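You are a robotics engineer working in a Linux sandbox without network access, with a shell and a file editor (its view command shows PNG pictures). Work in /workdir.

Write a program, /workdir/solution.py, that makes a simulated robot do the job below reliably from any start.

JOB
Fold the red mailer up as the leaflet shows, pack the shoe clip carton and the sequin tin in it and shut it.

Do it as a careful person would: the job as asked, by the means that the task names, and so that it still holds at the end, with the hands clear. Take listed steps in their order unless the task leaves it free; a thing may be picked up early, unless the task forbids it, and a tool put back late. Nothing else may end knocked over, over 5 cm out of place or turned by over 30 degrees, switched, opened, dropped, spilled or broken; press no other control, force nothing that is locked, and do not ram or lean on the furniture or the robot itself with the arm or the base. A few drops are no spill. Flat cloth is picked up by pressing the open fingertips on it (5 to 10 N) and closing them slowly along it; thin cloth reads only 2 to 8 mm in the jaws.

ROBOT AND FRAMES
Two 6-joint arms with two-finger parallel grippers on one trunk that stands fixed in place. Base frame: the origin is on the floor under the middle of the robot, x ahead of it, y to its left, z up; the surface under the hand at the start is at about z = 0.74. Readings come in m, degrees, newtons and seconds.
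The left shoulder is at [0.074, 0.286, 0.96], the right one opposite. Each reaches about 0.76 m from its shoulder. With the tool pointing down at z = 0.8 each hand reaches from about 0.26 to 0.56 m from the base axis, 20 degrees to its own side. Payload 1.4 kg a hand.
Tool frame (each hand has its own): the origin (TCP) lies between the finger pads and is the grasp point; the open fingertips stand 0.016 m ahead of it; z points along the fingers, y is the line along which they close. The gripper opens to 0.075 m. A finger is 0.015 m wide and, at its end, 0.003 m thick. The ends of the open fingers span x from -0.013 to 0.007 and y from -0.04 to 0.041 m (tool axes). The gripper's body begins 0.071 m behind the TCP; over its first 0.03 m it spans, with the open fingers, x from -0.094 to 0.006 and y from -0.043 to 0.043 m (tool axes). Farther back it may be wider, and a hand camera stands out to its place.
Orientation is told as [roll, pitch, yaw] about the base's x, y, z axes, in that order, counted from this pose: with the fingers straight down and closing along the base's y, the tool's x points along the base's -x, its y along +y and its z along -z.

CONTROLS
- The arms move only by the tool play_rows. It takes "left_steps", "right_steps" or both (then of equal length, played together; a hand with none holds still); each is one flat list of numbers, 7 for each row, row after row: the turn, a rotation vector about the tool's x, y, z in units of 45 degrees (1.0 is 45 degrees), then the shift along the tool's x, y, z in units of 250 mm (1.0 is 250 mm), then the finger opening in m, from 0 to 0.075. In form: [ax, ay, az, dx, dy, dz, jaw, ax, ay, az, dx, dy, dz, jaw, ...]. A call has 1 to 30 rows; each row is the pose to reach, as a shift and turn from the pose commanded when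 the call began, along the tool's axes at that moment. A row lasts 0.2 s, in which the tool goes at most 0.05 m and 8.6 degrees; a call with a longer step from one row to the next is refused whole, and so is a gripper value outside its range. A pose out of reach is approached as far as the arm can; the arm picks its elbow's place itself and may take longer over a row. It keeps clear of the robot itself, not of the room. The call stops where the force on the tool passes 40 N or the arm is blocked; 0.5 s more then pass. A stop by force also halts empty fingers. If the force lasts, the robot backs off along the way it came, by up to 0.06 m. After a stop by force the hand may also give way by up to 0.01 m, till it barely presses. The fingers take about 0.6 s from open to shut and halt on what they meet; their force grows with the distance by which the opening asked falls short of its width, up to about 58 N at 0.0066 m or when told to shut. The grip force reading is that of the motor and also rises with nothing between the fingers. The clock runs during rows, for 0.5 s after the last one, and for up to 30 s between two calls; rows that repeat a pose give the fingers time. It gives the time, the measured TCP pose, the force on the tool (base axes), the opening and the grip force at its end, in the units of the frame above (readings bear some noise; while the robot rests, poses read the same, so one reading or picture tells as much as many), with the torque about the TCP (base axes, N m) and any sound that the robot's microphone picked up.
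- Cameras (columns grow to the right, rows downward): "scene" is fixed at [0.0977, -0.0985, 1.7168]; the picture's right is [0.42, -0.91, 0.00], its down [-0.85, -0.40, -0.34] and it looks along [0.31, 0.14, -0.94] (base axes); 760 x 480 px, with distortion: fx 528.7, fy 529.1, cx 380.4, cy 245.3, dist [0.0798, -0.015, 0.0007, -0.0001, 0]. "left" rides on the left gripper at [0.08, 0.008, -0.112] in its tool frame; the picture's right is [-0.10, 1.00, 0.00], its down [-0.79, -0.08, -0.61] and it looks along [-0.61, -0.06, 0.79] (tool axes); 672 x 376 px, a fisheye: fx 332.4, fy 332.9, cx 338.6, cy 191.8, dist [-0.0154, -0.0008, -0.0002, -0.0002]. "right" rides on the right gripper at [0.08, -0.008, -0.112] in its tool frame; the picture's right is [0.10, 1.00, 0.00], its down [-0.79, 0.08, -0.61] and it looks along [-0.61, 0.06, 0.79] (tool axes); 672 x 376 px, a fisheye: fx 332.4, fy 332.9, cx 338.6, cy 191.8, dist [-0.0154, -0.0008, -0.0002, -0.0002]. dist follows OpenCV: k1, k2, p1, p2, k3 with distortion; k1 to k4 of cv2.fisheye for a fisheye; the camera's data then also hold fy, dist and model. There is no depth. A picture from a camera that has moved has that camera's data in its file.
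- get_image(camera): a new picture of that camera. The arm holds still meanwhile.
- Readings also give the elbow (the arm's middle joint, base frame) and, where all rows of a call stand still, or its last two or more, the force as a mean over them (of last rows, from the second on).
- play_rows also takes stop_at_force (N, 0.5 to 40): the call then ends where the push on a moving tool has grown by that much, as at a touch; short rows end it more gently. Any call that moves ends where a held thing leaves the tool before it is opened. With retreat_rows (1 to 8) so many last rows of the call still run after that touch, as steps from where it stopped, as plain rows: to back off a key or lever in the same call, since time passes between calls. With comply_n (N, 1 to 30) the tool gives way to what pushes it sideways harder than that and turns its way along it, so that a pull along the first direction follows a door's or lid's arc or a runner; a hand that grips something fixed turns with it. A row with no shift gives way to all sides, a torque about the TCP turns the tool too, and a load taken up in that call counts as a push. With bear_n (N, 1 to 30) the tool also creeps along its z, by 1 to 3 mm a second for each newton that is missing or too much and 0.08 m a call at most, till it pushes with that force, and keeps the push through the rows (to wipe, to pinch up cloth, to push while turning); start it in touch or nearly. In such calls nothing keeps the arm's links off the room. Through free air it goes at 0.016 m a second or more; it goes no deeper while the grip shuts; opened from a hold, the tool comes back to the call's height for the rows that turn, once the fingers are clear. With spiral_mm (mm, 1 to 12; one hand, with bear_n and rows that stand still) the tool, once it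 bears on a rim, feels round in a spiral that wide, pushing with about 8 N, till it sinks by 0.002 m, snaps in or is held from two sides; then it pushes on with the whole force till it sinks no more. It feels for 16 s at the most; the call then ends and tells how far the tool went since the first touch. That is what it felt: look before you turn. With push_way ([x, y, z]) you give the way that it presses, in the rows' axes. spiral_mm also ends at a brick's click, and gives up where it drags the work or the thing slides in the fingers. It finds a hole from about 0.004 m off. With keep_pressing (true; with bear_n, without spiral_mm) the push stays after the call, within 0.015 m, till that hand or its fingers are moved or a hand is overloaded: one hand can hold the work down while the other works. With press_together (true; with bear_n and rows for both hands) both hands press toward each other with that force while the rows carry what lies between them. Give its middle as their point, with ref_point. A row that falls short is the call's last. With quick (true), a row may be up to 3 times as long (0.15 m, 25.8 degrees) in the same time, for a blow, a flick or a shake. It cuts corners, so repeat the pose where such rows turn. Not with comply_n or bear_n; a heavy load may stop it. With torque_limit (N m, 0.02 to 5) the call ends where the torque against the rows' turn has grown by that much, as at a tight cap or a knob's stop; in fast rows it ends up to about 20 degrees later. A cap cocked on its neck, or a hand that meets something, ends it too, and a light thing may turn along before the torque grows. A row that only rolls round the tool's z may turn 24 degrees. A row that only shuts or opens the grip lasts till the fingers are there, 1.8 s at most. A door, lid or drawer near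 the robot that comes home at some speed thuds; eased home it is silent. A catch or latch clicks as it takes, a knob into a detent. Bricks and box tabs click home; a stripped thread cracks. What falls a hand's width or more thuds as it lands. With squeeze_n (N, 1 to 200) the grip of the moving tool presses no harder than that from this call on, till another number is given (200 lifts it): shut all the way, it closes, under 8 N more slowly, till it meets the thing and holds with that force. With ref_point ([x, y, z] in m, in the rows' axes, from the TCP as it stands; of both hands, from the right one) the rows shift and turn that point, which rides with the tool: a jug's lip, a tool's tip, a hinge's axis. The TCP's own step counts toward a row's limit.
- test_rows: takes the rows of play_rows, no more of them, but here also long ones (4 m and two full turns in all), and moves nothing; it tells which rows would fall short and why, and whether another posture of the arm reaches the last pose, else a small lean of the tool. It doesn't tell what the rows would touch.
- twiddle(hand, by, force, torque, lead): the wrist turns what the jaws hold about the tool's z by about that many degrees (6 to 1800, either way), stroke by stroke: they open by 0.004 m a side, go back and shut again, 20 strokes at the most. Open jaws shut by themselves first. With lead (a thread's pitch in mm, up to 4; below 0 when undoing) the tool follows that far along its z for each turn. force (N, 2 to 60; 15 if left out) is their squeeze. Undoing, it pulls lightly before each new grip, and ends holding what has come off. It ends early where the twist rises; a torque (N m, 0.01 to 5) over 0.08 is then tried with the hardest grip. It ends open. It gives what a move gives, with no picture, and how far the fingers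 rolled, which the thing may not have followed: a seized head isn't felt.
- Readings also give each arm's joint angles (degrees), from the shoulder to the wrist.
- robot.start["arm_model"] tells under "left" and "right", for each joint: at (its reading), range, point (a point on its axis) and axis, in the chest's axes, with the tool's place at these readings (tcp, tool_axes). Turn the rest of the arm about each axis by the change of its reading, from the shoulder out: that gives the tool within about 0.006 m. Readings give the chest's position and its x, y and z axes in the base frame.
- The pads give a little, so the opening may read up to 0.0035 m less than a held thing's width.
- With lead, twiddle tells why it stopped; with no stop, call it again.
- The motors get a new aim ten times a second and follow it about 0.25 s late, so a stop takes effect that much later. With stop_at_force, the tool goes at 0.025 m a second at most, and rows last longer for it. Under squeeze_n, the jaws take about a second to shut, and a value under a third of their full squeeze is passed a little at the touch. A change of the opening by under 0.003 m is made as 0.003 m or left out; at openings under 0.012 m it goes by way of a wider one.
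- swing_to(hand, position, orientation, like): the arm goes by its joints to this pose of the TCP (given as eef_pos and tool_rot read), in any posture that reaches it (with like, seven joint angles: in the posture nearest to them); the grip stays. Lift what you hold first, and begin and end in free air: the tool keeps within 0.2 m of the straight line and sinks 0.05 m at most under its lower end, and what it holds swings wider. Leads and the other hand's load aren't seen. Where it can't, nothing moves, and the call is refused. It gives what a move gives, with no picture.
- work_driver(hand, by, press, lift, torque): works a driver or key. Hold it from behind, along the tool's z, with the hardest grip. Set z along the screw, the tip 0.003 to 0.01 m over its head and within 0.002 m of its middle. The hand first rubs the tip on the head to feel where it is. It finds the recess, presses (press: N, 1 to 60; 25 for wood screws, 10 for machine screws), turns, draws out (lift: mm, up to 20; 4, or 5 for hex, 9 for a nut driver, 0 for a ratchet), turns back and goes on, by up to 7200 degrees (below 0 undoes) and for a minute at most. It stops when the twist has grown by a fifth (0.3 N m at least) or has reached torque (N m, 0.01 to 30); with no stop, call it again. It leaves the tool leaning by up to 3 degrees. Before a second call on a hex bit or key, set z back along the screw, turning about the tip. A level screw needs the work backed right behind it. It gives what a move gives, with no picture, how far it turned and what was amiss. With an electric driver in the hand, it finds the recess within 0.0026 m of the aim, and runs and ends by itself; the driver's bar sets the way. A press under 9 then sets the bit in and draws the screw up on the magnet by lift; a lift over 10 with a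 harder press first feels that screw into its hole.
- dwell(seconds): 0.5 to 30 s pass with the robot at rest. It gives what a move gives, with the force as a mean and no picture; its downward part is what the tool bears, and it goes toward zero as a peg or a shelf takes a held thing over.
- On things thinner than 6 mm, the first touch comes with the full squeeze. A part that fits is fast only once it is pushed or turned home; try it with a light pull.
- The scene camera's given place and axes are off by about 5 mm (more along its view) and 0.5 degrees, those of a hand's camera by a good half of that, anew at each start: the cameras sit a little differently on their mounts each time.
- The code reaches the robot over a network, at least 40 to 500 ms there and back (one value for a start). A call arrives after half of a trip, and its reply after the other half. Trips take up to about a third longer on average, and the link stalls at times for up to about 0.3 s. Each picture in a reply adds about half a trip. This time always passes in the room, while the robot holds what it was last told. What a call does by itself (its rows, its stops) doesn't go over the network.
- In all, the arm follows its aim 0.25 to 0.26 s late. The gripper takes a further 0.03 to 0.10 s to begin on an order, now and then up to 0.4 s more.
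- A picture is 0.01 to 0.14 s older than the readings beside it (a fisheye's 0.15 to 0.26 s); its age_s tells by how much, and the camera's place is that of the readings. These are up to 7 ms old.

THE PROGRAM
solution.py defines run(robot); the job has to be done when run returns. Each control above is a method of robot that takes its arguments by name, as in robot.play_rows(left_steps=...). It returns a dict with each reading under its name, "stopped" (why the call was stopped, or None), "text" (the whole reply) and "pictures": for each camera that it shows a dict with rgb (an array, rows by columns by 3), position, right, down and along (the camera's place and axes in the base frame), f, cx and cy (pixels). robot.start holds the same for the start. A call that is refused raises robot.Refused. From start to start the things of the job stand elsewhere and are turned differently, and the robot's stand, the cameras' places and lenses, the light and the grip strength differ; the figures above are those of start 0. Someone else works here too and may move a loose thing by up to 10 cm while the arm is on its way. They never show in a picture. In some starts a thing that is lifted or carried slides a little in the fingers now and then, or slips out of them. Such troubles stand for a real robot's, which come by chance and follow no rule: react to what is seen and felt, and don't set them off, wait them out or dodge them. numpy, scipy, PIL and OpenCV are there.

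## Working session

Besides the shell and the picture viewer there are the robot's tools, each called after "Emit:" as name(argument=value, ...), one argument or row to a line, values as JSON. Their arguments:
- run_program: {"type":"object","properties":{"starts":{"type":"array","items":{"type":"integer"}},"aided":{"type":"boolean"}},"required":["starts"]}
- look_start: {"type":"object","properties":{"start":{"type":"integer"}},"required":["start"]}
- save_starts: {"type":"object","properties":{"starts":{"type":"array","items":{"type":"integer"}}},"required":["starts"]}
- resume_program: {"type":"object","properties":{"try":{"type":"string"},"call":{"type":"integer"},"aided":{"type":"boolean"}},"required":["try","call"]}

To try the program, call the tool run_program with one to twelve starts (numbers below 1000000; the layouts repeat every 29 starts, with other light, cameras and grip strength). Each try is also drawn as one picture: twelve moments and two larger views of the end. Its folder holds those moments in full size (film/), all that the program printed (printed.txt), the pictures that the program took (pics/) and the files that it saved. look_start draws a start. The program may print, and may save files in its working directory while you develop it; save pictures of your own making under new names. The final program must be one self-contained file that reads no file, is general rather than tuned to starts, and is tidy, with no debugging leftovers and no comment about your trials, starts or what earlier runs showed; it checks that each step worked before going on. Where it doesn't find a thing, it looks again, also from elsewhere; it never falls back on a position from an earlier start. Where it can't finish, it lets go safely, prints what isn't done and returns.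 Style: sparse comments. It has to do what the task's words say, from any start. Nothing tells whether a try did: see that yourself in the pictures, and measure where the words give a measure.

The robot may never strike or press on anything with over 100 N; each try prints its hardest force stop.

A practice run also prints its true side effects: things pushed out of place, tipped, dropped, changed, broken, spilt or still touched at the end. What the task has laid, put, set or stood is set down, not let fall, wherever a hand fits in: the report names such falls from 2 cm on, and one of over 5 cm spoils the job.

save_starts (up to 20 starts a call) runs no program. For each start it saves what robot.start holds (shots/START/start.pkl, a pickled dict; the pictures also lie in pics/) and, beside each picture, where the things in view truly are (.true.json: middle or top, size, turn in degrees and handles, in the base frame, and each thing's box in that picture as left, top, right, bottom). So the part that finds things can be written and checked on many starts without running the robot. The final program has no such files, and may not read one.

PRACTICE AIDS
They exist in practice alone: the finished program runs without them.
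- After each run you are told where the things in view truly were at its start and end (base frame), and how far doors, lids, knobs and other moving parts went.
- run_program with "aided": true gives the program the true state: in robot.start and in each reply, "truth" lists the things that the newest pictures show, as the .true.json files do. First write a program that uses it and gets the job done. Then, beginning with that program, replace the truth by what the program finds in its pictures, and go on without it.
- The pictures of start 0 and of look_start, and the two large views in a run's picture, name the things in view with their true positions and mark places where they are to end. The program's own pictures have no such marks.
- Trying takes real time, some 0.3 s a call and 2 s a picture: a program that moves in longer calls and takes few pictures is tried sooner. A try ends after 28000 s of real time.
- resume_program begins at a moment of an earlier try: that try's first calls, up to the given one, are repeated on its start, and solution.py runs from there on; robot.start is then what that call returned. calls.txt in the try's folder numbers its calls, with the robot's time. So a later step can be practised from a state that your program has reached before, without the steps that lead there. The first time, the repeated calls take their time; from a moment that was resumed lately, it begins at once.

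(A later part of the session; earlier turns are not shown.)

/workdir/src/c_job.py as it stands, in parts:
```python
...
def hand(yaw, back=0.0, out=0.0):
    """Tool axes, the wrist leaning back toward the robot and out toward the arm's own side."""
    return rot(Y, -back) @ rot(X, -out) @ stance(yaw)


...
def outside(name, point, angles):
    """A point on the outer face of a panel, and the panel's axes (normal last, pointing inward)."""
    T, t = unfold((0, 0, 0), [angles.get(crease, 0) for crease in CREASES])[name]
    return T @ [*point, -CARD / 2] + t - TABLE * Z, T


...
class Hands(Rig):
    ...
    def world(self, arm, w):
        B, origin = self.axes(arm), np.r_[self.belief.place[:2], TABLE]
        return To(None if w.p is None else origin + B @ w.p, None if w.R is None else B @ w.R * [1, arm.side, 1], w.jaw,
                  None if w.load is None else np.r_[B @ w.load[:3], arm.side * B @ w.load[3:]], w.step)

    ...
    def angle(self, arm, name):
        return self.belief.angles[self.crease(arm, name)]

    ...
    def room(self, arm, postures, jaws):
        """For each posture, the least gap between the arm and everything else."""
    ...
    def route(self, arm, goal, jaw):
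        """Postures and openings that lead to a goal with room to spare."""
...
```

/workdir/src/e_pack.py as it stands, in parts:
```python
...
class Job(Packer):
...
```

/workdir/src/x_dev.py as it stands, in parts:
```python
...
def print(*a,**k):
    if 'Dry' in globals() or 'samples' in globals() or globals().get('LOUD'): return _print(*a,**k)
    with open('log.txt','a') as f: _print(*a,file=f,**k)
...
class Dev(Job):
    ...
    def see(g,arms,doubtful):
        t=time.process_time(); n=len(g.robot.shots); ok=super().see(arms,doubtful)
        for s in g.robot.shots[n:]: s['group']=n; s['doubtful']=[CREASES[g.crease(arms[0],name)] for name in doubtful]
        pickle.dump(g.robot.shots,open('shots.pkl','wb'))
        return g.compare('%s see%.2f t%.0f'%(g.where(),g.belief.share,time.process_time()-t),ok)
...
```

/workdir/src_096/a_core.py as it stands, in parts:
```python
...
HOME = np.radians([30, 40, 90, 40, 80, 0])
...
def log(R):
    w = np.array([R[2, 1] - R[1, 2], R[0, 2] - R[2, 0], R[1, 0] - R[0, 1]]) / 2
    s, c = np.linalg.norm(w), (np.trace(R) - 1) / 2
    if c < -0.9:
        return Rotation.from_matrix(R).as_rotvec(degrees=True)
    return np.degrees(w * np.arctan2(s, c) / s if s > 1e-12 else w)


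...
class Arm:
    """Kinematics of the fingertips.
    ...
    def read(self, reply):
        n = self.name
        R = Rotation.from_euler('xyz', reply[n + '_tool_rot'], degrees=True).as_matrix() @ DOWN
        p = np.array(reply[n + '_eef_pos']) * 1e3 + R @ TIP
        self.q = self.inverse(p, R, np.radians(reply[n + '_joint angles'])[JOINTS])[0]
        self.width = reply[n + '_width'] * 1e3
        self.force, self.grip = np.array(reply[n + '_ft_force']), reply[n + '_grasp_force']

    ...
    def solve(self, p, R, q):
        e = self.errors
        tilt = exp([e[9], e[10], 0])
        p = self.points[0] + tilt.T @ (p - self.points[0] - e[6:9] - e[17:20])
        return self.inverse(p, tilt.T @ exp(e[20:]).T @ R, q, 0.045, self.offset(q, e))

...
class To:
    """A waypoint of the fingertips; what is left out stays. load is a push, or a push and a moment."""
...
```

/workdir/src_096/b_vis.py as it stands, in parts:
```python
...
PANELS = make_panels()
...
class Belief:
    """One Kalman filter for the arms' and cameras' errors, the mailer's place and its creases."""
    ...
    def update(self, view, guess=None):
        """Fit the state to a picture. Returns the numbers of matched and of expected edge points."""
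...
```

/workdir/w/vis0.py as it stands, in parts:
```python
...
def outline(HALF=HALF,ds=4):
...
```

```bash
cd /workdir && sed -n '150,344p' src/a_core.py; sed -n '79,236p' src/c_job.py
```

```text
    def lacking(self):
        """The push that would take the fingertips the rest of the way to their aim."""
        J = np.array([self.torques(self.q, np.r_[e, 0, 0, 0]) for e in np.eye(3)])
        return np.linalg.solve(J / STIFFNESS @ J.T, self.aim[0] - self.pose()[0])

    def inverse(self, p, R, q, margin=-0.05, offset=0.0):
        low, high = self.limits[:, 0] + margin, self.limits[:, 1] - margin
        for _ in range(40):
            at, turn, axes, points = self.forward(q + offset)
            miss = np.r_[p - at, 100 * np.radians(log(R @ turn.T))]
            if miss @ miss < 1e-4:
                break
            J = np.vstack([np.cross(axes, at - points).T, 100 * axes.T])
            pull = J.T @ miss
            J[:, ((q <= low) & (pull < 0)) | ((q >= high) & (pull > 0))] = 0
            step = np.linalg.solve(J.T @ J + 10 * np.eye(6), J.T @ miss)
            if np.abs(step).max() < 1e-5:
                break
            q = np.clip(q + step * min(1, 0.4 / np.abs(step).max()), low, high)
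        return q, np.linalg.norm(miss)

    def offset(self, q, errors):
        p, R, axes, points = self.forward(q)
        weight = 14 * np.cross(axes, p - 130 * R[:, 2] - points)[:, 2]
        return np.radians(errors[:6]) - FLEX * (weight + np.cross(axes, p - points) @ self.load[:3] + axes @ self.load[3:])

    def pose(self, q=None, errors=None):
        """Where the fingertips truly are."""
        q = self.q - PLAY * self.lead if q is None else q
        e = self.errors if errors is None else errors
        p, R = self.forward(q + self.offset(q, e))[:2]
        tilt = exp([e[9], e[10], 0])
        return self.points[0] + tilt @ (p - self.points[0]) + e[6:9] + e[17:20], exp(e[20:]) @ tilt @ R

    def solve(self, p, R, q):
        e = self.errors
        tilt = exp([e[9], e[10], 0])
        p = self.points[0] + tilt.T @ (p - self.points[0] - e[6:9] - e[17:20])
        return self.inverse(p, tilt.T @ exp(e[20:]).T @ R, q, 0.045, self.offset(q, e))

    def balls(self, q, jaw, true=False):
        p, R, axes, points = self.forward(q + self.offset(q, self.errors) * true)
        s, d = self.side, (points[3] - points[2]) / np.linalg.norm(points[3] - points[2])
        frames = np.array([R * [1, s, 1]] + [np.c_[x, y, z] for x, y, z in (
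            (s * axes[4], np.cross(axes[4], R[:, 2]), -R[:, 2]),
            (s * axes[4], s * axes[3], s * np.cross(axes[4], axes[3])), (d, s * axes[3], np.cross(d, axes[3])))])
        link = BALLS[:, 0].astype(int)
        local = BALLS[:, 1:4] + BALLS[:, 4:5] * jaw / 2 * Y
        origins = np.array([p, *points[[5, 3, 2]]]) + (self.pose(q)[0] - p) * true
        return np.einsum('nij,nj->ni', frames[link], local) + origins[link]

    def camera(self, p, R, errors):
        place, turn = MOUNT[self.name]
        return p + R @ (place + errors[11:14]), R @ exp(errors[14:17]) @ exp(turn)


class To:
    """A waypoint of the fingertips; what is left out stays. load is a push, or a push and a moment."""

    def __init__(self, p=None, R=None, jaw=None, load=None, step=None):
        self.p, self.R, self.jaw, self.step = p, R, jaw, step
        self.load = None if load is None else np.r_[load, np.zeros(6)][:6]


class Rig:
    def __init__(self, robot):
        self.robot = robot
        self.left, self.right = self.arms = [Arm(robot.start, n) for n in ('left', 'right')]
        self.heard = ''

    def note(self, reply):
        for arm in self.arms:
            arm.read(reply)
        self.heard += ' '.join(line for line in reply['text'].split('\n')
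                               if not line.startswith(('clock', 'left_', 'right_', 'chest', 'left joints', 'right joints')))
        return reply

    def wait(self, seconds=0.5):
        self.note(self.robot.dwell(seconds=seconds))

    def anchor(self, arm):
        """Make the commanded pose known again."""
        q = arm.q
        p, R = arm.forward(q)[:2]
        try:
            self.note(self.robot.swing_to(
                hand=arm.name, position=((p - R @ TIP) / 1e3).tolist(),
                orientation=Rotation.from_matrix(R @ DOWN).as_euler('xyz', degrees=True).tolist()))
        except self.robot.Refused:
            return
        arm.sent, arm.adrift = q, False
        arm.lead, arm.load, arm.aim = np.zeros(6), np.zeros(6), arm.pose()

    def sample(self, paths, step):
        last = {arm: (*arm.aim, arm.jaw, arm.load) for arm in paths}
        rows = {arm: [] for arm in paths}
        for i in range(max(map(len, paths.values()))):
            goal, count = {}, 1
            for arm, path in paths.items():
                w = path[i] if i < len(path) else To()
                goal[arm] = [old if new is None else new
                             for old, new in zip(last[arm], (w.p, w.R, w.jaw, w.load))]
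                pace = w.step or step
                far = np.linalg.norm(goal[arm][0] - last[arm][0]) / pace
                turn = np.linalg.norm(log(last[arm][1].T @ goal[arm][1])) / min(7, pace / 2)
                count = max(count, int(np.ceil(max(far, turn) - 0.05)))
            for arm in paths:
                (p, R, _, load), (p1, R1, jaw, load1) = last[arm], goal[arm]
                w = log(R.T @ R1)
                rows[arm] += [(p + (p1 - p) * f, R @ exp(w * f), jaw, load + (load1 - load) * f)
                              for f in np.arange(1, count + 1) / count]
            last = goal
        return rows

    def move(self, paths, step=30.0, hold=0, **options):
        """Play the waypoints, leading each joint by its friction's dead band."""
        rows = self.sample(paths, step)
        at = {arm: arm.solve(*arm.aim, arm.q)[0] if arm.load.any() else arm.q for arm in paths}
        begin = dict(at)
        jaw = {arm: arm.jaw for arm in paths}
        push = {arm: arm.torques(arm.q, arm.load) / STIFFNESS for arm in paths}
        wanted, plan = {}, {arm: [] for arm in paths}
        for arm in paths:
            q, wanted[arm], arm.miss = arm.q, [], 0
            for p, R, _, arm.load in rows[arm]:
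                q, miss = arm.solve(p, R, q)
                arm.miss = max(arm.miss, miss)
                wanted[arm].append(q)
        for k in range(len(rows[arm])):
            reverse = False
            for arm in paths:
                change = wanted[arm][k] - at[arm]
                lead = np.where(np.abs(change) > 0.002, np.sign(change), arm.lead)
                reverse |= bool(np.any((lead != arm.lead)[:3] & (np.abs(change)[:3] > 0.005)))
                arm.lead = lead
            if reverse and step < 15:
                for arm in paths:
                    plan[arm].append((at[arm] + arm.band(at[arm]) + push[arm], jaw[arm]))
            for arm in paths:
                q = wanted[arm][k]
                ahead = LAG * (wanted[arm][min(k + 1, len(rows[arm]) - 1)] - q)
                at[arm] = np.where(np.abs(q - at[arm]) > 0.002, q, at[arm])
                jaw[arm], push[arm] = rows[arm][k][2], arm.torques(q, rows[arm][k][3]) / STIFFNESS
                plan[arm].append((at[arm] + arm.band(at[arm]) + arm.lead * PLAY + push[arm] + ahead, jaw[arm]))
        for arm in paths:
            plan[arm] += plan[arm][-1:] * hold
            p, R, arm.jaw, arm.load = rows[arm][-1]
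            arm.aim, arm.travel = (p, R), wanted[arm][-1] - begin[arm]
        return self.play(plan, options)

    def play(self, plan, options):
        poses = {arm: [(arm.sent, arm.jaw)] for arm in plan}
        for k in range(len(next(iter(plan.values())))):
            parts = 1
            for arm in plan:
                (p, R), (p1, R1) = (arm.forward(q)[:2] for q in (poses[arm][-1][0], plan[arm][k][0]))
                parts = max(parts, np.linalg.norm(p1 - p - (R1 - R) @ TIP) / 46, np.linalg.norm(log(R.T @ R1)) / 8)
            parts = int(np.ceil(parts))
            for arm in plan:
                q, (q1, jaw) = poses[arm][-1][0], plan[arm][k]
                q1 = np.clip(q1, arm.limits[:, 0] + 0.005, arm.limits[:, 1] - 0.005)
                poses[arm] += [(q + (q1 - q) * (i + 1) / parts, jaw) for i in range(parts)]
        for first in range(1, len(poses[arm]), 30):
            steps = {}
            for arm in plan:
                p0, R0 = arm.forward(arm.sent)[:2]
                steps[arm.name + '_steps'] = flat = []
                for arm.sent, jaw in poses[arm][first:first + 30]:
                    p, R = arm.forward(arm.sent)[:2]
                    flat += np.r_[log(R0.T @ R) / 45, R0.T @ (p - p0 - (R - R0) @ TIP) / 250, jaw / 1e3].tolist()
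            reply = self.note(self.robot.play_rows(**steps, **options))
            short = [arm for arm in self.arms if reply['stopped'] or arm.name + ' hand out of reach' in reply['text']]
            for arm in short:
                arm.sent, arm.aim, arm.adrift = arm.q.copy(), arm.pose(), True
                arm.lead, arm.load = np.zeros(6), np.zeros(6)
                if not reply['stopped']:
                    self.anchor(arm)
            if short:
                return False
        return True

    def learn(self, arm):
        """After a move through free air: adapt the dead bands to what was left over."""
        sure = (arm.travel * arm.lead > 0.002) & (arm.lead == [[1], [-1]])
        seen = np.clip((arm.sent - arm.q) * arm.lead / arm.burden(arm.q), 0.002, 0.045)
        arm.slack = arm.slack + 0.7 * (seen - arm.slack) * sure
        arm.usual = arm.usual + 0.08 * (seen - arm.usual) * sure

    def settle(self, *arms, within=1.2):
        for _ in range(3):
            arms = [arm for arm in arms if np.linalg.norm(arm.pose()[0] - arm.aim[0]) > within]
            for arm in arms:
                self.learn(arm)
            if arms:
                self.move({arm: [To()] for arm in arms}, 4)
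class Hands(Rig):
    """Moves in the mailer's axes."""

    def __init__(self, robot):
        super().__init__(robot)
        self.belief = Belief(self.arms)
        self.spots = {}

    def other(self, arm):
        return self.arms[arm is self.left]

    def axes(self, arm):
        return rot(Z, self.belief.place[2]) * [1, arm.side, 1]

    def world(self, arm, w):
        B, origin = self.axes(arm), np.r_[self.belief.place[:2], TABLE]
        return To(None if w.p is None else origin + B @ w.p, None if w.R is None else B @ w.R * [1, arm.side, 1], w.jaw,
                  None if w.load is None else np.r_[B @ w.load[:3], arm.side * B @ w.load[3:]], w.step)

    def aim(self, arm):
        B, origin = self.axes(arm), np.r_[self.belief.place[:2], TABLE]
        return To(B.T @ (arm.aim[0] - origin), B.T @ arm.aim[1] * [1, arm.side, 1])

    def fixed(self, arm, p, R, jaw=None):
        """A waypoint that is tied to the table, not to the mailer (mirrored all the same)."""
        turn = self.axes(arm).T * [1, arm.side, 1]
        return To(turn @ p - self.axes(arm).T @ [*self.belief.place[:2], 0], turn @ R, jaw)

    def crease(self, arm, name):
        return CREASES.index(name.replace('left', arm.name) if arm else name)

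    def angle(self, arm, name):
        return self.belief.angles[self.crease(arm, name)]

    def expect(self, arm, angles, spread=3.0):
        for name, angle in angles.items():
            self.belief.reset([self.belief.ANGLES.start + self.crease(arm, name)], angle, spread)

    def demand(self, condition, trouble):
        if not condition:
            raise Failed(trouble)

    def go(self, paths, step=30.0, hold=0, sliding=False, **options):
        """Where card is meant to slide between the fingers, the stop that this may cause is no failure."""
        paths = {arm: [self.world(arm, w) for w in path] for arm, path in paths.items()}
        self.demand(self.move(paths, step, hold, **options) or sliding, 'a move was cut short')

    def room(self, arm, postures, jaws):
        """For each posture, the least gap between the arm and everything else."""
        other = self.other(arm)
        read = np.array([arm.balls(q, jaw) for q, jaw in zip(postures, jaws)])
        P = np.array([arm.balls(q, jaw, True) for q, jaw in zip(postures, jaws)])
        x, y, z = np.moveaxis(P, -1, 0)
        beside = cdist(read.reshape(-1, 3), other.balls(other.q, other.width)) - BALLS[:, 5]
        trunk = read[..., 0] - np.where(np.abs(read[..., 1]) < 140, 184, 170) + 999 * (BALLS[:, 0] == 3)
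        gaps = [z - TABLE, trunk, beside.min(1).reshape(x.shape) - 10,
                np.maximum(z - TABLE - 260, 665 - x), np.max([z - TABLE - 100, 400 + y, 490 - x], 0)]
        for name, (R, t) in unfold(self.belief.place, self.belief.angles).items():
            panel, local = PANELS[name], (P - t) @ R
            beyond = (local @ panel.normals.T - (panel.outline * panel.normals).sum(1)).max(-1)
            gaps.append(np.hypot(beyond.clip(0), local[..., 2]) - CARD / 2)
        for spot in self.spots.values():
            gaps.append(np.maximum(np.hypot(x - spot[0], y - spot[1]) - 45, z - TABLE - 20))
        return (np.min(gaps, 0) - BALLS[:, 5]).min(1)

    def route(self, arm, goal, jaw):
        """Postures and openings that lead to a goal with room to spare."""
        ends, jaws = (arm.q, goal), (arm.jaw, jaw)
        tight, tips = self.room(arm, ends, jaws), [arm.pose(q) for q in ends]
        random, best = np.random.default_rng(0), (-np.inf,)
        for attempt in range(150):
            size = min(attempt, 25) * 6
            stops = [ends[0]]
            for q, (p, R) in zip(ends, tips):
                shift = random.uniform([-0.5, -0.3, 0, 0], [0.5, 1, 1, 0.7]) * size
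                via = arm.solve(p + shift[:3] * [1, arm.side, 1] - shift[3] * R[:, 2], R, q)[0]
                stops.append(via + random.normal(0, size / 1000, 6) * (attempt % 2))
            stops = np.clip(stops + [goal], arm.limits[:, 0] + 0.05, arm.limits[:, 1] - 0.05)
            legs = [np.linspace(a, b, int(np.ceil((np.abs(b - a) / [0.05, 0.05, 0.05, 0.1, 0.1, 0.12]).max())) + 1)[1:]
                    for a, b in zip(stops, stops[1:])]
            path = np.concatenate(legs + [[goal]])
            openings = np.where(np.arange(len(path)) < len(legs[0]) + len(legs[1]) // 2, *jaws)
            far = cdist([arm.forward(q)[0] for q in path], [arm.forward(q)[0] for q in ends])
            spare = (self.room(arm, path, openings) - (tight - 2 + far / 5).min(1).clip(None, 24)).min()
            best = max(best, (spare, -attempt, path, openings))
            if best[0] > -attempt / 20:
                break
        self.demand(best[0] > -12, 'no free way for the %s arm' % arm.name)
        return best[2:]

    def travel(self, arm, w, hold=0):
        if arm.adrift or np.linalg.norm(arm.pose()[0] - arm.aim[0]) > 15:
            self.anchor(arm)
        w = self.world(arm, w)
        goal, miss = arm.solve(w.p, w.R, HOME)
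        self.demand(miss < 25, 'a place is out of the %s arm\'s reach' % arm.name)
        path = [To(*arm.pose(q), jaw) for q, jaw in zip(*self.route(arm, goal, arm.jaw if w.jaw is None else w.jaw))]
        arm.slack = arm.usual
        self.demand(self.move({arm: path}, 36, hold), 'a move was cut short')

    def hold(self, arm, u, v, R, jaw, push):
        """Press the card down on the table."""
        self.travel(arm, To(vec(u, v, 25), R, jaw))
        self.go({arm: [To(vec(u, v, 10), step=8), To(vec(u, v, 3), step=4), To(load=-push * Z / 2), To(load=-push * Z)]}, hold=1)

    def lift_off(self, arm, height=20.0):
        """Waypoints that take a hand up from where it presses."""
        p = self.aim(arm).p
        return [To(load=0 * Z), To(p + 8 * Z, step=8), To(p + height * Z)]

    def park(self, *arms):
        for arm in arms or self.arms:
            self.travel(arm, self.fixed(arm, vec(390, 265, 135), hand(-10, 8, 24), 0), hold=1)

    def withdraw(self):
        """Let go and draw the hands back, the one that holds the mailer down last."""
        waiting = sorted(self.arms, key=lambda arm: -arm.load[2])
        for arm in waiting * 2:
            if arm in waiting and self.draw_back(arm):
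                waiting.remove(arm)

    def draw_back(self, arm):
        (p, R), whole = arm.pose(), True
        if arm.load.any() or self.room(arm, [arm.q], [arm.width])[0] < 15:
            jaw = min(arm.width + 20, OPEN) if arm.width > 1.2 else 0
            whole = self.move({arm: [To(p, R, load=0 * Z), To(jaw=jaw), To(), To(), To(p - 45 * R[:, 2] + 8 * Z)]}, 12)
        self.anchor(arm)
        return whole

    def recover(self, failure):
        print('Backing off: %s.' % failure)
        self.withdraw()

    def shoot(self, arm):
        """A picture from a hand's camera or, for None, from the scene camera."""
        name = arm.name if arm else 'scene'
        view = View(self.robot.get_image(camera=name)['pictures'][name], arm)
        self.belief.prepare(view)
        return view

    def see(self, arms, doubtful):
        doubtful = [CREASES[self.crease(arms[0], name)] for name in doubtful]
        return self.belief.fit([self.shoot(arm) for arm in arms], doubtful)

    def look(self, *arms, doubtful=()):
        before = self.belief.place.copy()
        self.demand(self.see(arms, doubtful), 'the mailer does not look as it should')
        self.demand(np.abs((self.belief.place - before) * [1, 1, 3]).max() < 35, 'the mailer has moved')

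    def inspect(self, arm, doubtful=()):
        """Look at the mailer from both sides and, where it does not fit, once more from higher up."""
        cameras = arm, self.other(arm), None
        self.park(*cameras[:2])
        if not self.see(cameras, doubtful):
            for other in self.arms:
                self.travel(other, self.fixed(other, vec(340, 220, 230), hand(-25, 10, 15), 0), hold=1)
            self.demand(self.see(cameras, [*doubtful, 'front', 'back', 'lid']), 'the mailer cannot be made out')
```

```bash
cd /workdir && cat w/dry.py | head -60; sed -n '1,149p' src/a_core.py | sed -n '60,149p'
```

```text
exec(open('w/des.py').read().replace('def aimed','def aimed_'))
for f in('src/c_job.py','src/d_fold.py','src/e_pack.py','src/x_dev.py'): exec(open(f).read())
Top=Dev.__mro__[1]
class Dry(Top):
    def __init__(g,place,lim=8,err=(5,22),**A):
        g.arms=g.L,g.R=g.left,g.right=L,R; g.belief=Belief(g.arms); g.belief.place[:]=place; g.belief.angles[:]=ang(**A); g.lim=lim; g.c={}; g.heard=''; g.spots={}; g.locked=set(); g.carried=None; g.stops=0
        for a in g.arms:
            a.errors=np.zeros(23); a.errors[[3,6]]=err; w=To(vec(390,270*a.side,860),stance(-10*a.side,30,90*a.side)); a.aim=w.p,w.R; a.q=a.inverse(w.p,w.R,Q0)[0]; a.lead=np.zeros(6); a.jaw=a.width=75; a.load=np.zeros(6); g.c[a]=caps(a,a.q,75)
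    def look(g,*a,**k): pass
    def see(g,*a,**k): return True
    def learn(g,*a): pass
    def anchor(g,*a): pass
    def shut(g,a,s): a.jaw=a.width=0; return 2.5
    def route(g,a,goal,jaw):
        t=time.time(); r=super().route(a,goal,jaw); f=sys._getframe(2)
        if f.f_code.co_name=='hold': f=f.f_back
        m=g.room(a,r[0],r[1]); print('  route %s:%d %s n%d t%.1f room %.0f..%.0f..%.0f'%(f.f_code.co_name,f.f_lineno,a.name[0],len(m),time.time()-t,m[0],m.min(),m[-1])) if time.time()-t>.8 or m.min()<5 else 0; return r
    def wait(g,*a): pass
    def settle(g,*a,**k): pass
    def demand(g,c,t):
        if not c and 'finger' not in t: print('DEMAND',t)
    def sweep(g,shapes,stops,*a,**k):
        for t in stops[1:]:
            for arm,shape in shapes.items(): g.expect(arm,shape(t)[2])
            g.check({arm:[(*g.full(arm,shape(t)[0]),)] for arm,shape in shapes.items()},'  sweep%d'%t,True)
    def full(g,a,w): w=g.world(a,w); return w.p,w.R,w.jaw,w.load
    def move(g,paths,step=30,hold=0,**k):
        f=sys._getframe(1)
        while f.f_code.co_name in('go','hold'): f=f.f_back
        if f.f_code.co_name=='travel':
            for a,p in paths.items():
                a.aim=p[-1].p,p[-1].R; a.q=a.solve(*a.aim,HOME)[0]; a.jaw=a.width=p[-1].jaw; g.c[a]=caps(a,a.q,a.jaw)
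            return True
        g.check(g.sample(paths,15),'%s:%d'%(f.f_code.co_name,f.f_lineno)); return True
    def check(g,rows,tag,contact=False):
        W={a:{} for a in rows}; n=len(next(iter(rows.values())))
        def worst(a,k,v,lim,extra=''):
            if v<lim and v<W[a].get(k,(1e9,))[0]: W[a][k]=(v,'%s%.0f%s'%(k,v,extra)+('@%s'%ii(g.aim(a).p) if n>1 else ''))
        for i in range(n):
            for a in rows:
                p,Rt,a.jaw,a.load=rows[a][i]; a.aim=p,Rt; a.width=a.jaw; q,m=a.solve(p,Rt,a.q)
                if m>1 and contact: q,m=a.solve(p,Rt,Q0)
                a.q=q; q2=q+a.torques(q,a.load)/STIFFNESS
                mar=np.degrees(np.minimum(np.minimum(q,q2)-a.limits[:,0],a.limits[:,1]-np.maximum(q,q2)))
                worst(a,'MISS',-m,-1); worst(a,'J',mar.min(),14,'(%d)'%(mar.argmin()+1)); worst(a,'body',body(a,q),12); worst(a,'defl',-np.degrees(np.abs(q2-q)).max(),-15)
                wr=a.forward(q)[3]; worst(a,'ext',np.linalg.norm(wr[2]-wr[1])+np.linalg.norm(wr[3]-wr[2])-np.linalg.norm(wr[3]-wr[1]),50)
                g.c[a]=caps(a,q,a.jaw)
            for a in rows:
                p,Rt=a.aim; c=cloud(p,Rt,a.jaw,a.side); gp=gap(g.c[a],g.c[g.other(a)]); worst(a,'gap',gp[0],25,gp[1])
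                near_=(p-c)@Rt[:,2]<=22
                for k,v in touch(c[~near_],g.belief.place,g.belief.angles).items(): worst(a,ab(k) if k not in('base','table','lid') else k,v,g.lim)
                P=a.balls(a.q,a.jaw,True); worst(a,'TUB',(np.max([P[:,2]-TABLE-92,400+P[:,1],490-P[:,0]],0)-BALLS[:,5]).min(),15); P=P[BALLS[:,0]>0]
                for k,(Rp,t) in unfold(g.belief.place,g.belief.angles).items():
                    pn=PANELS[k]; l=(P-t)@Rp; worst(a,'W-'+k[:7],(np.hypot((l@pn.normals.T-(pn.outline*pn.normals).sum(1)).max(1).clip(0),l[:,2])-BALLS[BALLS[:,0]>0,5]).min(),10)
                if not contact:
                    for k,v in touch(c[near_],g.belief.place,g.belief.angles).items():
                        if k not in('base','table'): worst(a,'tip-'+ab(k),v,3)
        for a in rows:
            if W[a]: print(tag,a.name[0],' '.join(v[1] for v in W[a].values()))
def why(g,a,w,n=4):

def exp(degrees):
    angle = np.linalg.norm(degrees)
    return rot(np.asarray(degrees) / angle, angle) if angle > 1e-10 else np.eye(3)


def log(R):
    w = np.array([R[2, 1] - R[1, 2], R[0, 2] - R[2, 0], R[1, 0] - R[0, 1]]) / 2
    s, c = np.linalg.norm(w), (np.trace(R) - 1) / 2
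    if c < -0.9:
        return Rotation.from_matrix(R).as_rotvec(degrees=True)
    return np.degrees(w * np.arctan2(s, c) / s if s > 1e-12 else w)


def wrap(degrees):
    return (degrees + 180) % 360 - 180


def stance(yaw=0.0, lean=0.0, toward=0.0):
    """Tool axes: fingers down, turned by yaw, the wrist leaning toward a bearing."""
    a = np.radians(toward)
    return rot([-np.sin(a), np.cos(a), 0], lean) @ rot(Z, yaw) @ DOWN


def aimed(way, across):
    """Tool axes: fingers along way, closing as nearly as may be along across."""
    y = across - (across @ way) * way
    y /= np.linalg.norm(y)
    return np.c_[np.cross(y, way), y, way]


class Arm:
    """Kinematics of the fingertips.

    errors: joint offsets (6), shift (3) and tilt (2) of the stand, camera mount (6), local rest (6).
    """

    def __init__(self, start, name):
        model = start['arm_model'][name]
        chest = np.array(start['chest position'])
        self.name, self.side = name, 1 if name == 'left' else -1
        self.zero = np.radians(model['at'])[JOINTS]
        self.limits = np.radians(model['range'])[JOINTS]
        self.points = (np.array(model['point'])[JOINTS] + chest) * 1e3
        axes = np.array(model['axis'])[JOINTS]
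        self.axes = axes / np.linalg.norm(axes, axis=1)[:, None]
        self.tool = Rotation.from_matrix(np.array(model['tool_axes']).T).as_matrix()
        self.tip = (np.array(model['tcp']) + chest) * 1e3 + self.tool @ TIP
        self.errors = np.zeros(23)
        self.slack = self.usual = SLACK
        self.lead = np.zeros(6)
        self.load = np.zeros(6)
        self.read(start)
        self.sent = self.q.copy()
        self.adrift = True
        self.aim = self.pose()
        self.jaw = min(self.width, OPEN)

    def read(self, reply):
        n = self.name
        R = Rotation.from_euler('xyz', reply[n + '_tool_rot'], degrees=True).as_matrix() @ DOWN
        p = np.array(reply[n + '_eef_pos']) * 1e3 + R @ TIP
        self.q = self.inverse(p, R, np.radians(reply[n + '_joint angles'])[JOINTS])[0]
        self.width = reply[n + '_width'] * 1e3
        self.force, self.grip = np.array(reply[n + '_ft_force']), reply[n + '_grasp_force']

    def forward(self, q):
        R, t = np.eye(3), np.zeros(3)
        axes, points = np.empty((6, 3)), np.empty((6, 3))
        for i in range(6):
            axes[i], points[i] = R @ self.axes[i], R @ self.points[i] + t
            R = R @ spin(self.axes[i], q[i] - self.zero[i])
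            t = points[i] - R @ self.points[i]
        return R @ self.tip + t, R @ self.tool, axes, points

    def torques(self, q, load):
        p, _, axes, points = self.forward(q)
        return np.cross(axes, p - points) @ load[:3] + axes @ load[3:]

    def burden(self, q):
        """How the joints' friction grows with the weight that they bear."""
        p, R, axes, points = self.forward(q)
        centre = p - 130 * R[:, 2]
        return np.array([1, 0.15 + abs(np.cross(axes[1], points[2] + points[3] + centre - 3 * points[1])[2]) / 1100,
                         1, 1, 0.75 + abs(np.cross(axes[4], centre - points[4])[2]) / 130, 1])

    def band(self, q):
        """How far each joint's command has to run ahead of it."""
        return self.lead * np.where(self.lead > 0, *self.slack) * self.burden(q)
```

```bash
cd /workdir && sed -n '1,59p' src/a_core.py | head -45; sed -n '1,66p' src/c_job.py; grep -n "def hold_front" -B32 -A22 src/d_fold.py
```

```text
from contextlib import suppress
from functools import partial

import cv2
import numpy as np
from scipy.ndimage import map_coordinates
from scipy.spatial.distance import cdist
from scipy.spatial.transform import Rotation

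# Millimetres, newtons and degrees throughout; only joint vectors are in radians.
X, Y, Z = np.eye(3)
TABLE = 740.0
DOWN = np.diag([-1.0, 1.0, -1.0])
TIP = np.array([0.0, 0.0, 16.0])
OPEN = 75.0
JOINTS = [0, 1, 3, 4, 5, 6]
STIFFNESS = np.array([80e3, 80e3, 80e3, 10e3, 10e3, 10e3])
LAG = np.array([0, 0, 0, 0.4, 0.4, 0.4])
SLACK = np.radians([[0.38, 1.2, 0.72, 0.77, 0.85, 0.65], [0.38, 1.7, 0.9, 0.82, 1.15, 0.67]])
PLAY = np.radians([0.16, 0.12, 0, 0, 0.1, 0.04])
FLEX = np.radians([0, 0.07, 0, 0.33, 0.2, 0]) / 1e3
MOUNT = {'left': ([80.1, 7.8, -127.6], [-28.45, -31.37, 91.77]),
         'right': ([79.9, -7.8, -127.6], [-30.57, -27.72, 81.09])}
HOME = np.radians([30, 40, 90, 40, 80, 0])


def make_balls():
    """An arm as rows of: link (hand, wrist, wrist, forearm), centre, side of the jaws it rides on, radius."""
    rods = [(0, (-3, -33, -86), (-3, 33, -86), 0, 10), (0, (-84, -33, -86), (-84, 33, -86), 0, 10),
            (0, (-44, 0, -115), (-44, 0, -170), 0, 29), (0, (82, 2, -137), (82, 10, -137), 0, 16),
            (0, (0, 0, -132), (70, 6, -132), 0, 9), (1, (1, 5, 35), (42, 6, 31), 0, 34),
            (2, (79, -2, -85), (78, 0, -55), 0, 26), (2, (5, -11, -5), (-20, 22, 20), 0, 38),
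            (2, (0, 0, 0), (63, 10, -15), 0, 18), (3, (17, -30, 45), (230, 10, 15), 0, 30)]
    for s in (-1, 1):
        rods += [(0, (2, s, -3), (0, 14 * s, -70), s, 4), (0, (-2, s, -4), (-70, 12 * s, -62), s, 4),
                 (0, (-10, 4 * s, -22), (-35, 14 * s, -66), s, 5), (0, (-4, 34 * s, -86), (-84, 34 * s, -86), 0, 10)]
    return np.array([(link, *p, s, r) for link, a, b, s, r in rods
                     for p in np.linspace(a, b, int(np.linalg.norm(np.subtract(a, b)) / max(r, 10)) + 2)])


BALLS = make_balls()


class Failed(Exception):
    pass


# Work on the mailer is written for the left arm in the mailer's own axes (u, v, height above
# the table) and mirrored for the right arm, so v always grows toward the arm's own side.
BLANK_PLACE = np.array([394.0, 0, 17])
FRONT_PLACE = np.array([434.0, 15, 3])
BACK_PLACE = np.array([421.0, 0, 11])
BOX_PLACE = np.array([432.0, 0, 0])
SIDE_PLACES = BOX_PLACE, BOX_PLACE + 42 * Y
CLOSING_PLACE = np.array([412.0, 0, 25])
VANTAGES = [(340, 240, 10), (410, 330, 0), (350, 150, 18), (330, 400, 18)]
TABLE_TOP = (430, 0), (200, 560)
MATCH = 0.33
WIDTHS = {'carton': 47, 'tin': 52}
EAR_IN = 68


def vec(*parts):
    return np.array(parts, float)


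def sin(degrees):
    return np.sin(np.radians(degrees))


def cos(degrees):
    return np.cos(np.radians(degrees))


def keyed(t, *rows):
    rows = np.array(rows, float)
    return [np.interp(t, rows[:, 0], column) for column in rows.T[1:]]


def hand(yaw, back=0.0, out=0.0):
    """Tool axes, the wrist leaning back toward the robot and out toward the arm's own side."""
    return rot(Y, -back) @ rot(X, -out) @ stance(yaw)


def rod(lean, bearing):
    return stance(bearing - 90, lean, bearing)


def slant(T, sweep, toe):
    """A way in from the side, swept toward the crease of a panel with the axes T and toed in toward it."""
    return T @ [-cos(toe) * sin(sweep), -cos(toe) * cos(sweep), sin(toe)]


def behind(w, by):
    return To(w.p - by * w.R[:, 2], w.R, w.jaw)


def unloaded(shape, *stops):
    return [To(w.p, w.R, w.jaw, 0 * Z) for w in (shape(t)[0] for t in stops)]


def beyond(rest, *stops):
    return [rest] + [t for t in stops if t > rest + 8]


def outside(name, point, angles):
    """A point on the outer face of a panel, and the panel's axes (normal last, pointing inward)."""
    T, t = unfold((0, 0, 0), [angles.get(crease, 0) for crease in CREASES])[name]
    return T @ [*point, -CARD / 2] + t - TABLE * Z, T


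154-        self.expect(arm, {wall: end - 64, name: 0, **({'left wing': 1} if wall == 'back' else {})})
155-        self.release(arm)
156-
157-    def grip_front(self, arm):
158-        lean = max(90 - self.angle(arm, 'front'), 0)
159-        at = vec(-51.5 - 46 * sin(lean), 38, 46)
160-        self.travel(arm, To(at + 34 * Z, hand(-90, lean, 54), 45))
161-        self.go({arm: [To(at)]}, 12, hold=1)
162-        self.settle(arm)
163-        self.demand(self.shut(arm, 25) < 6, 'the front wall is not between the fingers')
164-
165-    def carry(self, arm, goal):
166-        """Slide the mailer to another place by the wall in the hand."""
167-        w = self.aim(arm)
168-        self.belief.reset(self.belief.PLACE, goal, [4, 4, 2])
169-        self.go({arm: [To(w.p + Z, w.R, load=0 * Z)]}, 8, hold=1)
170-        self.go({arm: [To(w.p, load=-3 * Z)]}, 8, hold=1)
171-
172-    def release(self, arm, away=None):
173-        w = self.aim(arm)
174-        self.go({arm: [To(load=0 * Z), To(jaw=35), To(), To(), behind(w, 45) if away is None else To(w.p + away)]}, 15)
175-
176-    def shift(self, goal, arm):
177-        self.grip_front(arm)
178-        self.carry(arm, goal)
179-        self.release(arm)
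180-
181-    def bring(self, place, arm):
182-        """Slide the mailer to a place, by the front wall once that stands."""
183-        step = partial(self.shift, place) if self.angle(arm, 'front') > 74 else lambda arm: self.drag(place)
184-        self.repeat(step, arm, lambda: self.near(place, 14))
185-
186:    def hold_front(self, arm, place):
187-        """Have the other hand bring the box to a place and hold it down there."""
188-        holder = self.other(arm)
189-        self.grip_front(holder)
190-        self.carry(holder, place)
191-        self.go({holder: [To(load=-10 * Z)]})
192-        self.look(arm)
193-
194-    def ear(self, arm, wall):
195-        name, ahead = 'left %s ear' % wall, 1 if wall == 'back' else -1
196-        upright, rest = self.angle(arm, wall), self.angle(arm, name)
197-        ends = min(upright + 6, 88)
198-        stances = {'back': [(0, 0, 0, 57), (25, -10, 26, 56), (45, -40, 40, 48), (65, -72, 38, 48), (90, -82, 30, 48)],
199-                   'front': [(0, -90, 11, 43), (90, -90, 6, 47), (145, -90, -8, 48)]}[wall]
200-
201-        def shape(t, farther=0):
202-            # A push near the bottom edge turns the ear and leaves its wall standing.
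203-            lean, height = keyed(t, (0, upright, 67), (50, ends, 70), (100, upright, 72), (146, upright - 3, 70))
204-            moment = np.interp(t - rest, [0, 15, 35, 80], [0, 60, 80, 80])
205-            return against(name, (height * ahead, 120 + farther), hand(*keyed(t, *stances)),
206-                           {wall: lean, name: t}, moment)
207-
208-        w, T, _ = shape(rest)
```

```bash
cd /workdir && cat > w/reach1.py <<'EOF'
import pickle,re,glob,sys
src=''.join(open('src/%s.py'%f).read() for f in('a_core','b_vis','c_job','d_fold','e_pack'))
exec(src)
np.set_printoptions(precision=1,suppress=True,linewidth=200)
def load(d,n):
    s=pickle.load(open('%s/state_%s.pkl'%(d,n),'rb')); g=Job.__new__(Job)
    g.left,g.right=g.arms=[Arm.__new__(Arm) for _ in 'lr']; g.spots={}
    for a,dd in zip(g.arms,s['arms']): a.__dict__.update(dd)
    g.belief=Belief(g.arms); g.belief.x[:]=s['x']; g.belief.P=s['P']; return g
if __name__=='__main__':
  for d in sorted(glob.glob('runs/103_*')+glob.glob('runs/100_*')):
    L=open(d+'/log.txt').read()
    for m in re.finditer(r'#(\d+) hold_front see.*\n#\d+ (DEMAND )?tuck',L):
        g=load(d,m[1]); arm=g.left
        back, lid, rest = (g.angle(arm, name) for name in ('back', 'lid', 'tuck'))
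        tip,T=outside('tuck',(234,9),{'back':back,'lid':lid,'tuck':rest}); R=hand(-90,back+lid+rest-90,38)
        o=''
        for off in (42*Z+20*Y,0*Z):
            w=g.world(arm,To(tip+off,R)); q,miss=arm.solve(w.p,w.R,HOME); q2,miss2=arm.solve(w.p,w.R,q)
            o+=' miss %.1f/%.1f q%s'%(miss,miss2,np.degrees(q))
        print(d[5:],m[1],g.belief.place,'%.0f %.0f %.0f'%(back,lid,rest),o)
  print(np.degrees(arm.limits).T,np.degrees(HOME))
EOF
python w/reach1.py
```

```text
100_start18 754 [439.4   1.    0.1] 89 -1 1  miss 0.0/0.0 q[ 23.3  42.   49.2  68.9  54.6 -59.7] miss 0.0/0.0 q[ 25.6  42.3  58.5  57.8  55.2 -57.1]
100_start19 675 [440.4   0.    0.7] 89 3 1  miss 0.0/0.0 q[ 23.8  47.5  41.2  74.6  56.5 -62.2] miss 0.0/0.0 q[ 25.9  47.2  51.6  63.3  57.2 -59.8]
100_start20 711 [438.5   1.6   0.3] 88 0 1  miss 0.0/0.0 q[ 23.5  49.9  35.3  78.   54.9 -63.9] miss 0.0/0.0 q[ 25.6  48.4  48.   65.4  55.5 -61.3]
100_start22 710 [438.9   0.7   0.2] 88 -1 1  miss 19.0/18.8 q[ 22.9  54.8  26.6  85.4  55.1 -59.4] miss 0.0/0.0 q[ 25.   53.4  39.2  73.5  55.7 -57.2]
100_start23 685 [440.6   2.9   0.1] 89 -1 0  miss 17.1/16.8 q[ 22.3  55.8  24.7  85.4  53.2 -62.4] miss 0.0/0.0 q[ 24.5  53.3  39.4  72.4  53.7 -60.2]
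100_start24 708 [440.3   0.7   0.2] 88 -0 1  miss 0.3/3.8 q[ 23.5  56.3  23.9  85.4  55.9 -56.9] miss 0.0/0.0 q[ 25.7  52.6  41.   70.8  56.5 -54.5]
100_start25 719 [438.8   2.2  -0. ] 89 -1 0  miss 0.0/0.0 q[ 22.9  53.9  28.2  83.7  54.9 -61.1] miss 0.0/0.0 q[ 25.   50.9  43.9  69.5  55.5 -58.5]
100_start27 660 [438.    3.2   0.2] 89 -0 1  miss 0.0/0.0 q[ 24.1  46.3  42.6  74.   57.3 -57.8] miss 0.0/0.0 q[ 26.3  46.   52.8  62.6  58.  -55.2]
100_start28 725 [437.9  -0.1   0.4] 89 -1 0  miss 0.0/0.0 q[ 24.   50.6  34.3  79.3  57.2 -64.7] miss 0.0/0.0 q[ 26.2  49.   47.2  66.6  57.8 -62.2]
103_start29 638 [439.7   1.2  -0.2] 89 -1 0  miss 0.0/0.0 q[ 24.   49.2  37.2  77.6  54.7 -62. ] miss 0.0/0.0 q[ 26.1  48.1  49.2  65.3  55.3 -59.4]
103_start30 625 [439.9  -1.5  -0.3] 88 -0 0  miss 0.0/0.0 q[ 23.9  53.   29.9  81.2  54.7 -58.7] miss 0.0/0.0 q[ 26.   50.4  44.7  67.6  55.3 -56.2]
103_start31 651 [439.4  -1.   -0.4] 88 -0 1  miss 26.1/25.9 q[ 23.2  57.1  22.5  85.4  53.2 -65. ] miss 0.0/0.0 q[ 25.3  55.5  35.5  73.2  53.8 -62.8]
103_start32 671 [437.8  -0.    0.3] 89 -0 0  miss 0.0/0.0 q[ 23.   46.7  41.4  74.8  54.3 -61.7] miss 0.0/0.0 q[ 25.2  46.1  52.3  63.1  54.9 -59.1]
103_start34 680 [438.2   2.7   0.5] 89 -1 0  miss 0.0/0.0 q[ 23.   49.3  36.9  76.8  53.7 -63.2] miss 0.0/0.0 q[ 25.1  48.1  48.9  64.5  54.3 -60.6]
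103_start36 710 [438.7  -1.3  -0.2] 88 -1 1  miss 0.0/0.0 q[ 23.4  50.   35.4  78.2  54.3 -64.5] miss 0.0/0.0 q[ 25.5  48.4  48.3  65.5  54.9 -62. ]
103_start37 666 [442.3   0.9   0.1] 89 -1 0  miss 0.0/0.0 q[ 24.1  45.5  43.1  72.6  54.9 -60.8] miss 0.0/0.0 q[ 26.3  45.2  53.4  61.1  55.5 -58.2]
103_start41 661 [439.7   0.3   0.2] 88 0 0  miss 29.4/29.2 q[ 22.8  56.7  23.3  85.4  53.2 -61.7] miss 0.0/0.0 q[ 24.9  55.8  34.9  73.9  53.8 -59.6]
103_start41 679 [441.    0.6  -0.1] 88 0 0  miss 30.0/29.9 q[ 22.7  56.7  23.3  85.4  53.1 -62.1] miss 0.0/0.0 q[ 24.8  55.9  34.8  74.   53.7 -59.9]
103_start41 699 [440.3  -0.3  -0.3] 88 0 1  miss 23.7/23.5 q[ 23.   57.   22.7  85.4  53.5 -62.2] miss 0.0/0.0 q[ 25.1  54.9  36.7  72.7  54.1 -60. ]
103_start45 641 [437.4   2.8  -0.1] 89 -1 1  miss 0.0/0.0 q[ 24.5  44.1  45.6  70.7  55.7 -62.8] miss 0.0/0.0 q[ 26.7  44.2  55.3  59.5  56.4 -60.2]
103_start55 676 [438.3   0.8   0.5] 89 -1 1  miss 0.0/0.0 q[ 24.9  47.2  40.2  73.9  57.  -62.6] miss 0.0/0.0 q[ 27.1  46.6  50.9  62.3  57.6 -60.1]
[[-148.  -88.    2.  -88.    2. -118.]
 [ 173.  118.  175.   88.  178.  118.]] [30. 40. 90. 40. 80.  0.]
```

```bash
cd /workdir && cat > w/reach2.py <<'EOF'
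exec(open('w/reach1.py').read().split("if __name__")[0])
print(PANELS['tuck'].outline[:,:2].max(0),PANELS['tuck'].outline[:,:2].min(0))
for d,n in (('runs/103_start41',661),('runs/103_start31',651),('runs/100_start22',710),('runs/103_start45',641)):
    g=load(d,n); arm=g.left
    back, lid, rest = (g.angle(arm, name) for name in ('back', 'lid', 'tuck'))
    tip,T=outside('tuck',(234,9),{'back':back,'lid':lid,'tuck':rest})
    for up,side,lean in ((42,20,0),(36,24,0),(42,20,6),(38,22,8),(38,22,12),(0,0,0)):
        R=hand(-90,back+lid+rest-90+lean,38)
        w=g.world(arm,To(tip+up*Z+side*Y,R)); q,miss=arm.solve(w.p,w.R,HOME)
        t=g.route(arm,q,40)
        print(d[5:],up,side,lean,'miss %.1f'%miss,np.degrees(q),'room %.1f'%g.room(arm,[q],[40])[0], 'route min %.1f'%g.room(arm,*t).min())
EOF
python w/reach2.py
```

```text
[263.   72.4] [210.  -72.4]
103_start41 42 20 0 miss 29.4 [ 22.8  56.7  23.3  85.4  53.2 -61.7] room 15.8 route min 15.8
103_start41 36 24 0 miss 12.5 [ 22.4  57.5  23.   85.4  53.1 -62.3] room 15.9 route min 15.9
103_start41 42 20 6 miss 0.0 [ 23.6  45.9  43.8  70.8  55.7 -62. ] room 19.1 route min 19.1
103_start41 38 22 8 miss 0.0 [ 23.7  42.3  51.5  65.1  56.5 -62.3] room 17.2 route min 17.2
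103_start41 38 22 12 miss 0.0 [ 24.3  37.3  60.7  57.3  58.2 -62.4] room 16.8 route min 16.8
103_start41 0 0 0 miss 0.0 [ 24.9  55.8  34.9  73.9  53.8 -59.6] room 14.9 route min 14.4
103_start31 42 20 0 miss 26.1 [ 23.2  57.1  22.5  85.4  53.2 -65. ] room 16.5 route min 16.5
103_start31 36 24 0 miss 0.5 [ 22.7  59.3  19.4  85.4  53.1 -65.8] room 11.7 route min 10.9
103_start31 42 20 6 miss 0.0 [ 24.   45.6  44.3  70.1  55.7 -65.2] room 19.1 route min 19.1
103_start31 38 22 8 miss 0.0 [ 24.1  42.1  51.8  64.5  56.5 -65.5] room 17.2 route min 17.2
103_start31 38 22 12 miss 0.0 [ 24.6  37.1  60.9  56.7  58.2 -65.7] room 16.8 route min 16.8
103_start31 0 0 0 miss 0.0 [ 25.3  55.5  35.5  73.2  53.8 -62.8] room 15.0 route min 14.5
100_start22 42 20 0 miss 19.0 [ 22.9  54.8  26.6  85.4  55.1 -59.4] room 18.0 route min 18.0
100_start22 36 24 0 miss 0.2 [ 22.5  55.7  26.2  85.4  55.  -60.2] room 15.3 route min 14.3
100_start22 42 20 6 miss 0.0 [ 23.8  44.1  46.8  71.1  57.7 -59.6] room 18.9 route min 18.9
100_start22 38 22 8 miss 0.0 [ 23.8  40.7  53.9  65.7  58.5 -59.9] room 17.0 route min 17.0
100_start22 38 22 12 miss 0.0 [ 24.4  35.9  62.7  58.2  60.2 -60.1] room 16.6 route min 16.6
100_start22 0 0 0 miss 0.0 [ 25.   53.4  39.2  73.5  55.7 -57.2] room 14.9 route min 14.9
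103_start45 42 20 0 miss 0.0 [ 24.5  44.1  45.6  70.7  55.7 -62.8] room 18.7 route min 18.7
103_start45 36 24 0 miss 0.0 [ 24.   43.1  48.7  68.9  55.6 -63.3] room 16.3 route min 16.3
103_start45 42 20 6 miss 0.0 [ 25.4  36.2  59.6  59.2  58.4 -62.7] room 19.3 route min 19.3
103_start45 38 22 8 miss 0.0 [ 25.5  33.7  64.9  54.7  59.2 -63. ] room 17.4 route min 17.4
103_start45 38 22 12 miss 0.0 [ 26.2  29.7  71.9  48.2  61.1 -63.1] room 17.0 route min 17.0
103_start45 0 0 0 miss 0.0 [ 26.7  44.2  55.3  59.5  56.4 -60.2] room 15.1 route min 15.1
```

```bash
cd /workdir && grep -hE "MISS" runs/{096,100,103}_start*/log.txt | awk '{for(i=1;i<=NF;i++) if($i ~ /^MISS/) print $2, substr($i,5)}' | sort | awk '{n[$1]++; if($2>m[$1])m[$1]=$2} END{for(k in n) print k,n[k],m[k]}'; grep -h "DEMAND" runs/{096,100,103}_start*/log.txt | cut -d' ' -f3-12 | cut -c1-70 | sort | uniq -c | sort -rn; grep -h "NOFIT\|WRONG" runs/{096,100,103}_start*/log.txt | cut -c1-140
```

```text
prise 12 10
bend 3 2
park 4 29
close 71 49
      4 repeat: it did not work in 5 tries 
      4 prise: a move was cut short n row 2 (left
      3 prise: a move was cut short n row 3 (left
      2 tuck: a place is out of the left arm's reach
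      2 prise: a move was cut short n row 5 (left
      1 take: the carton is not between the fingers 
      1 raise_side: a move was cut short bow: [0.2159, -0.2461, 1.1809]
      1 put_in: a move was cut short 0, 0.0, 0.0], [0.0,
      1 prise: a move was cut short  row 2 (right
      1 lift_front: the card does not follow the right hand 
      1 close: a place is out of the right arm's reach
#299 ears see0.83 t0  off[ 1.2 -4.4 -0.3] rbe+74 WRONG |  
#727 inspect see0.68 t3  off[-4.3  2.1  0.7] tu+19 ri+14 WRONG |  
#753 inspect see0.78 t2  off[-3.2  2.1  0.4] tu+24 ri+14 WRONG |  
#782 inspect see0.78 t3  off[-3.1  1.5  0.9] tu+11 ri+14 WRONG |  
```

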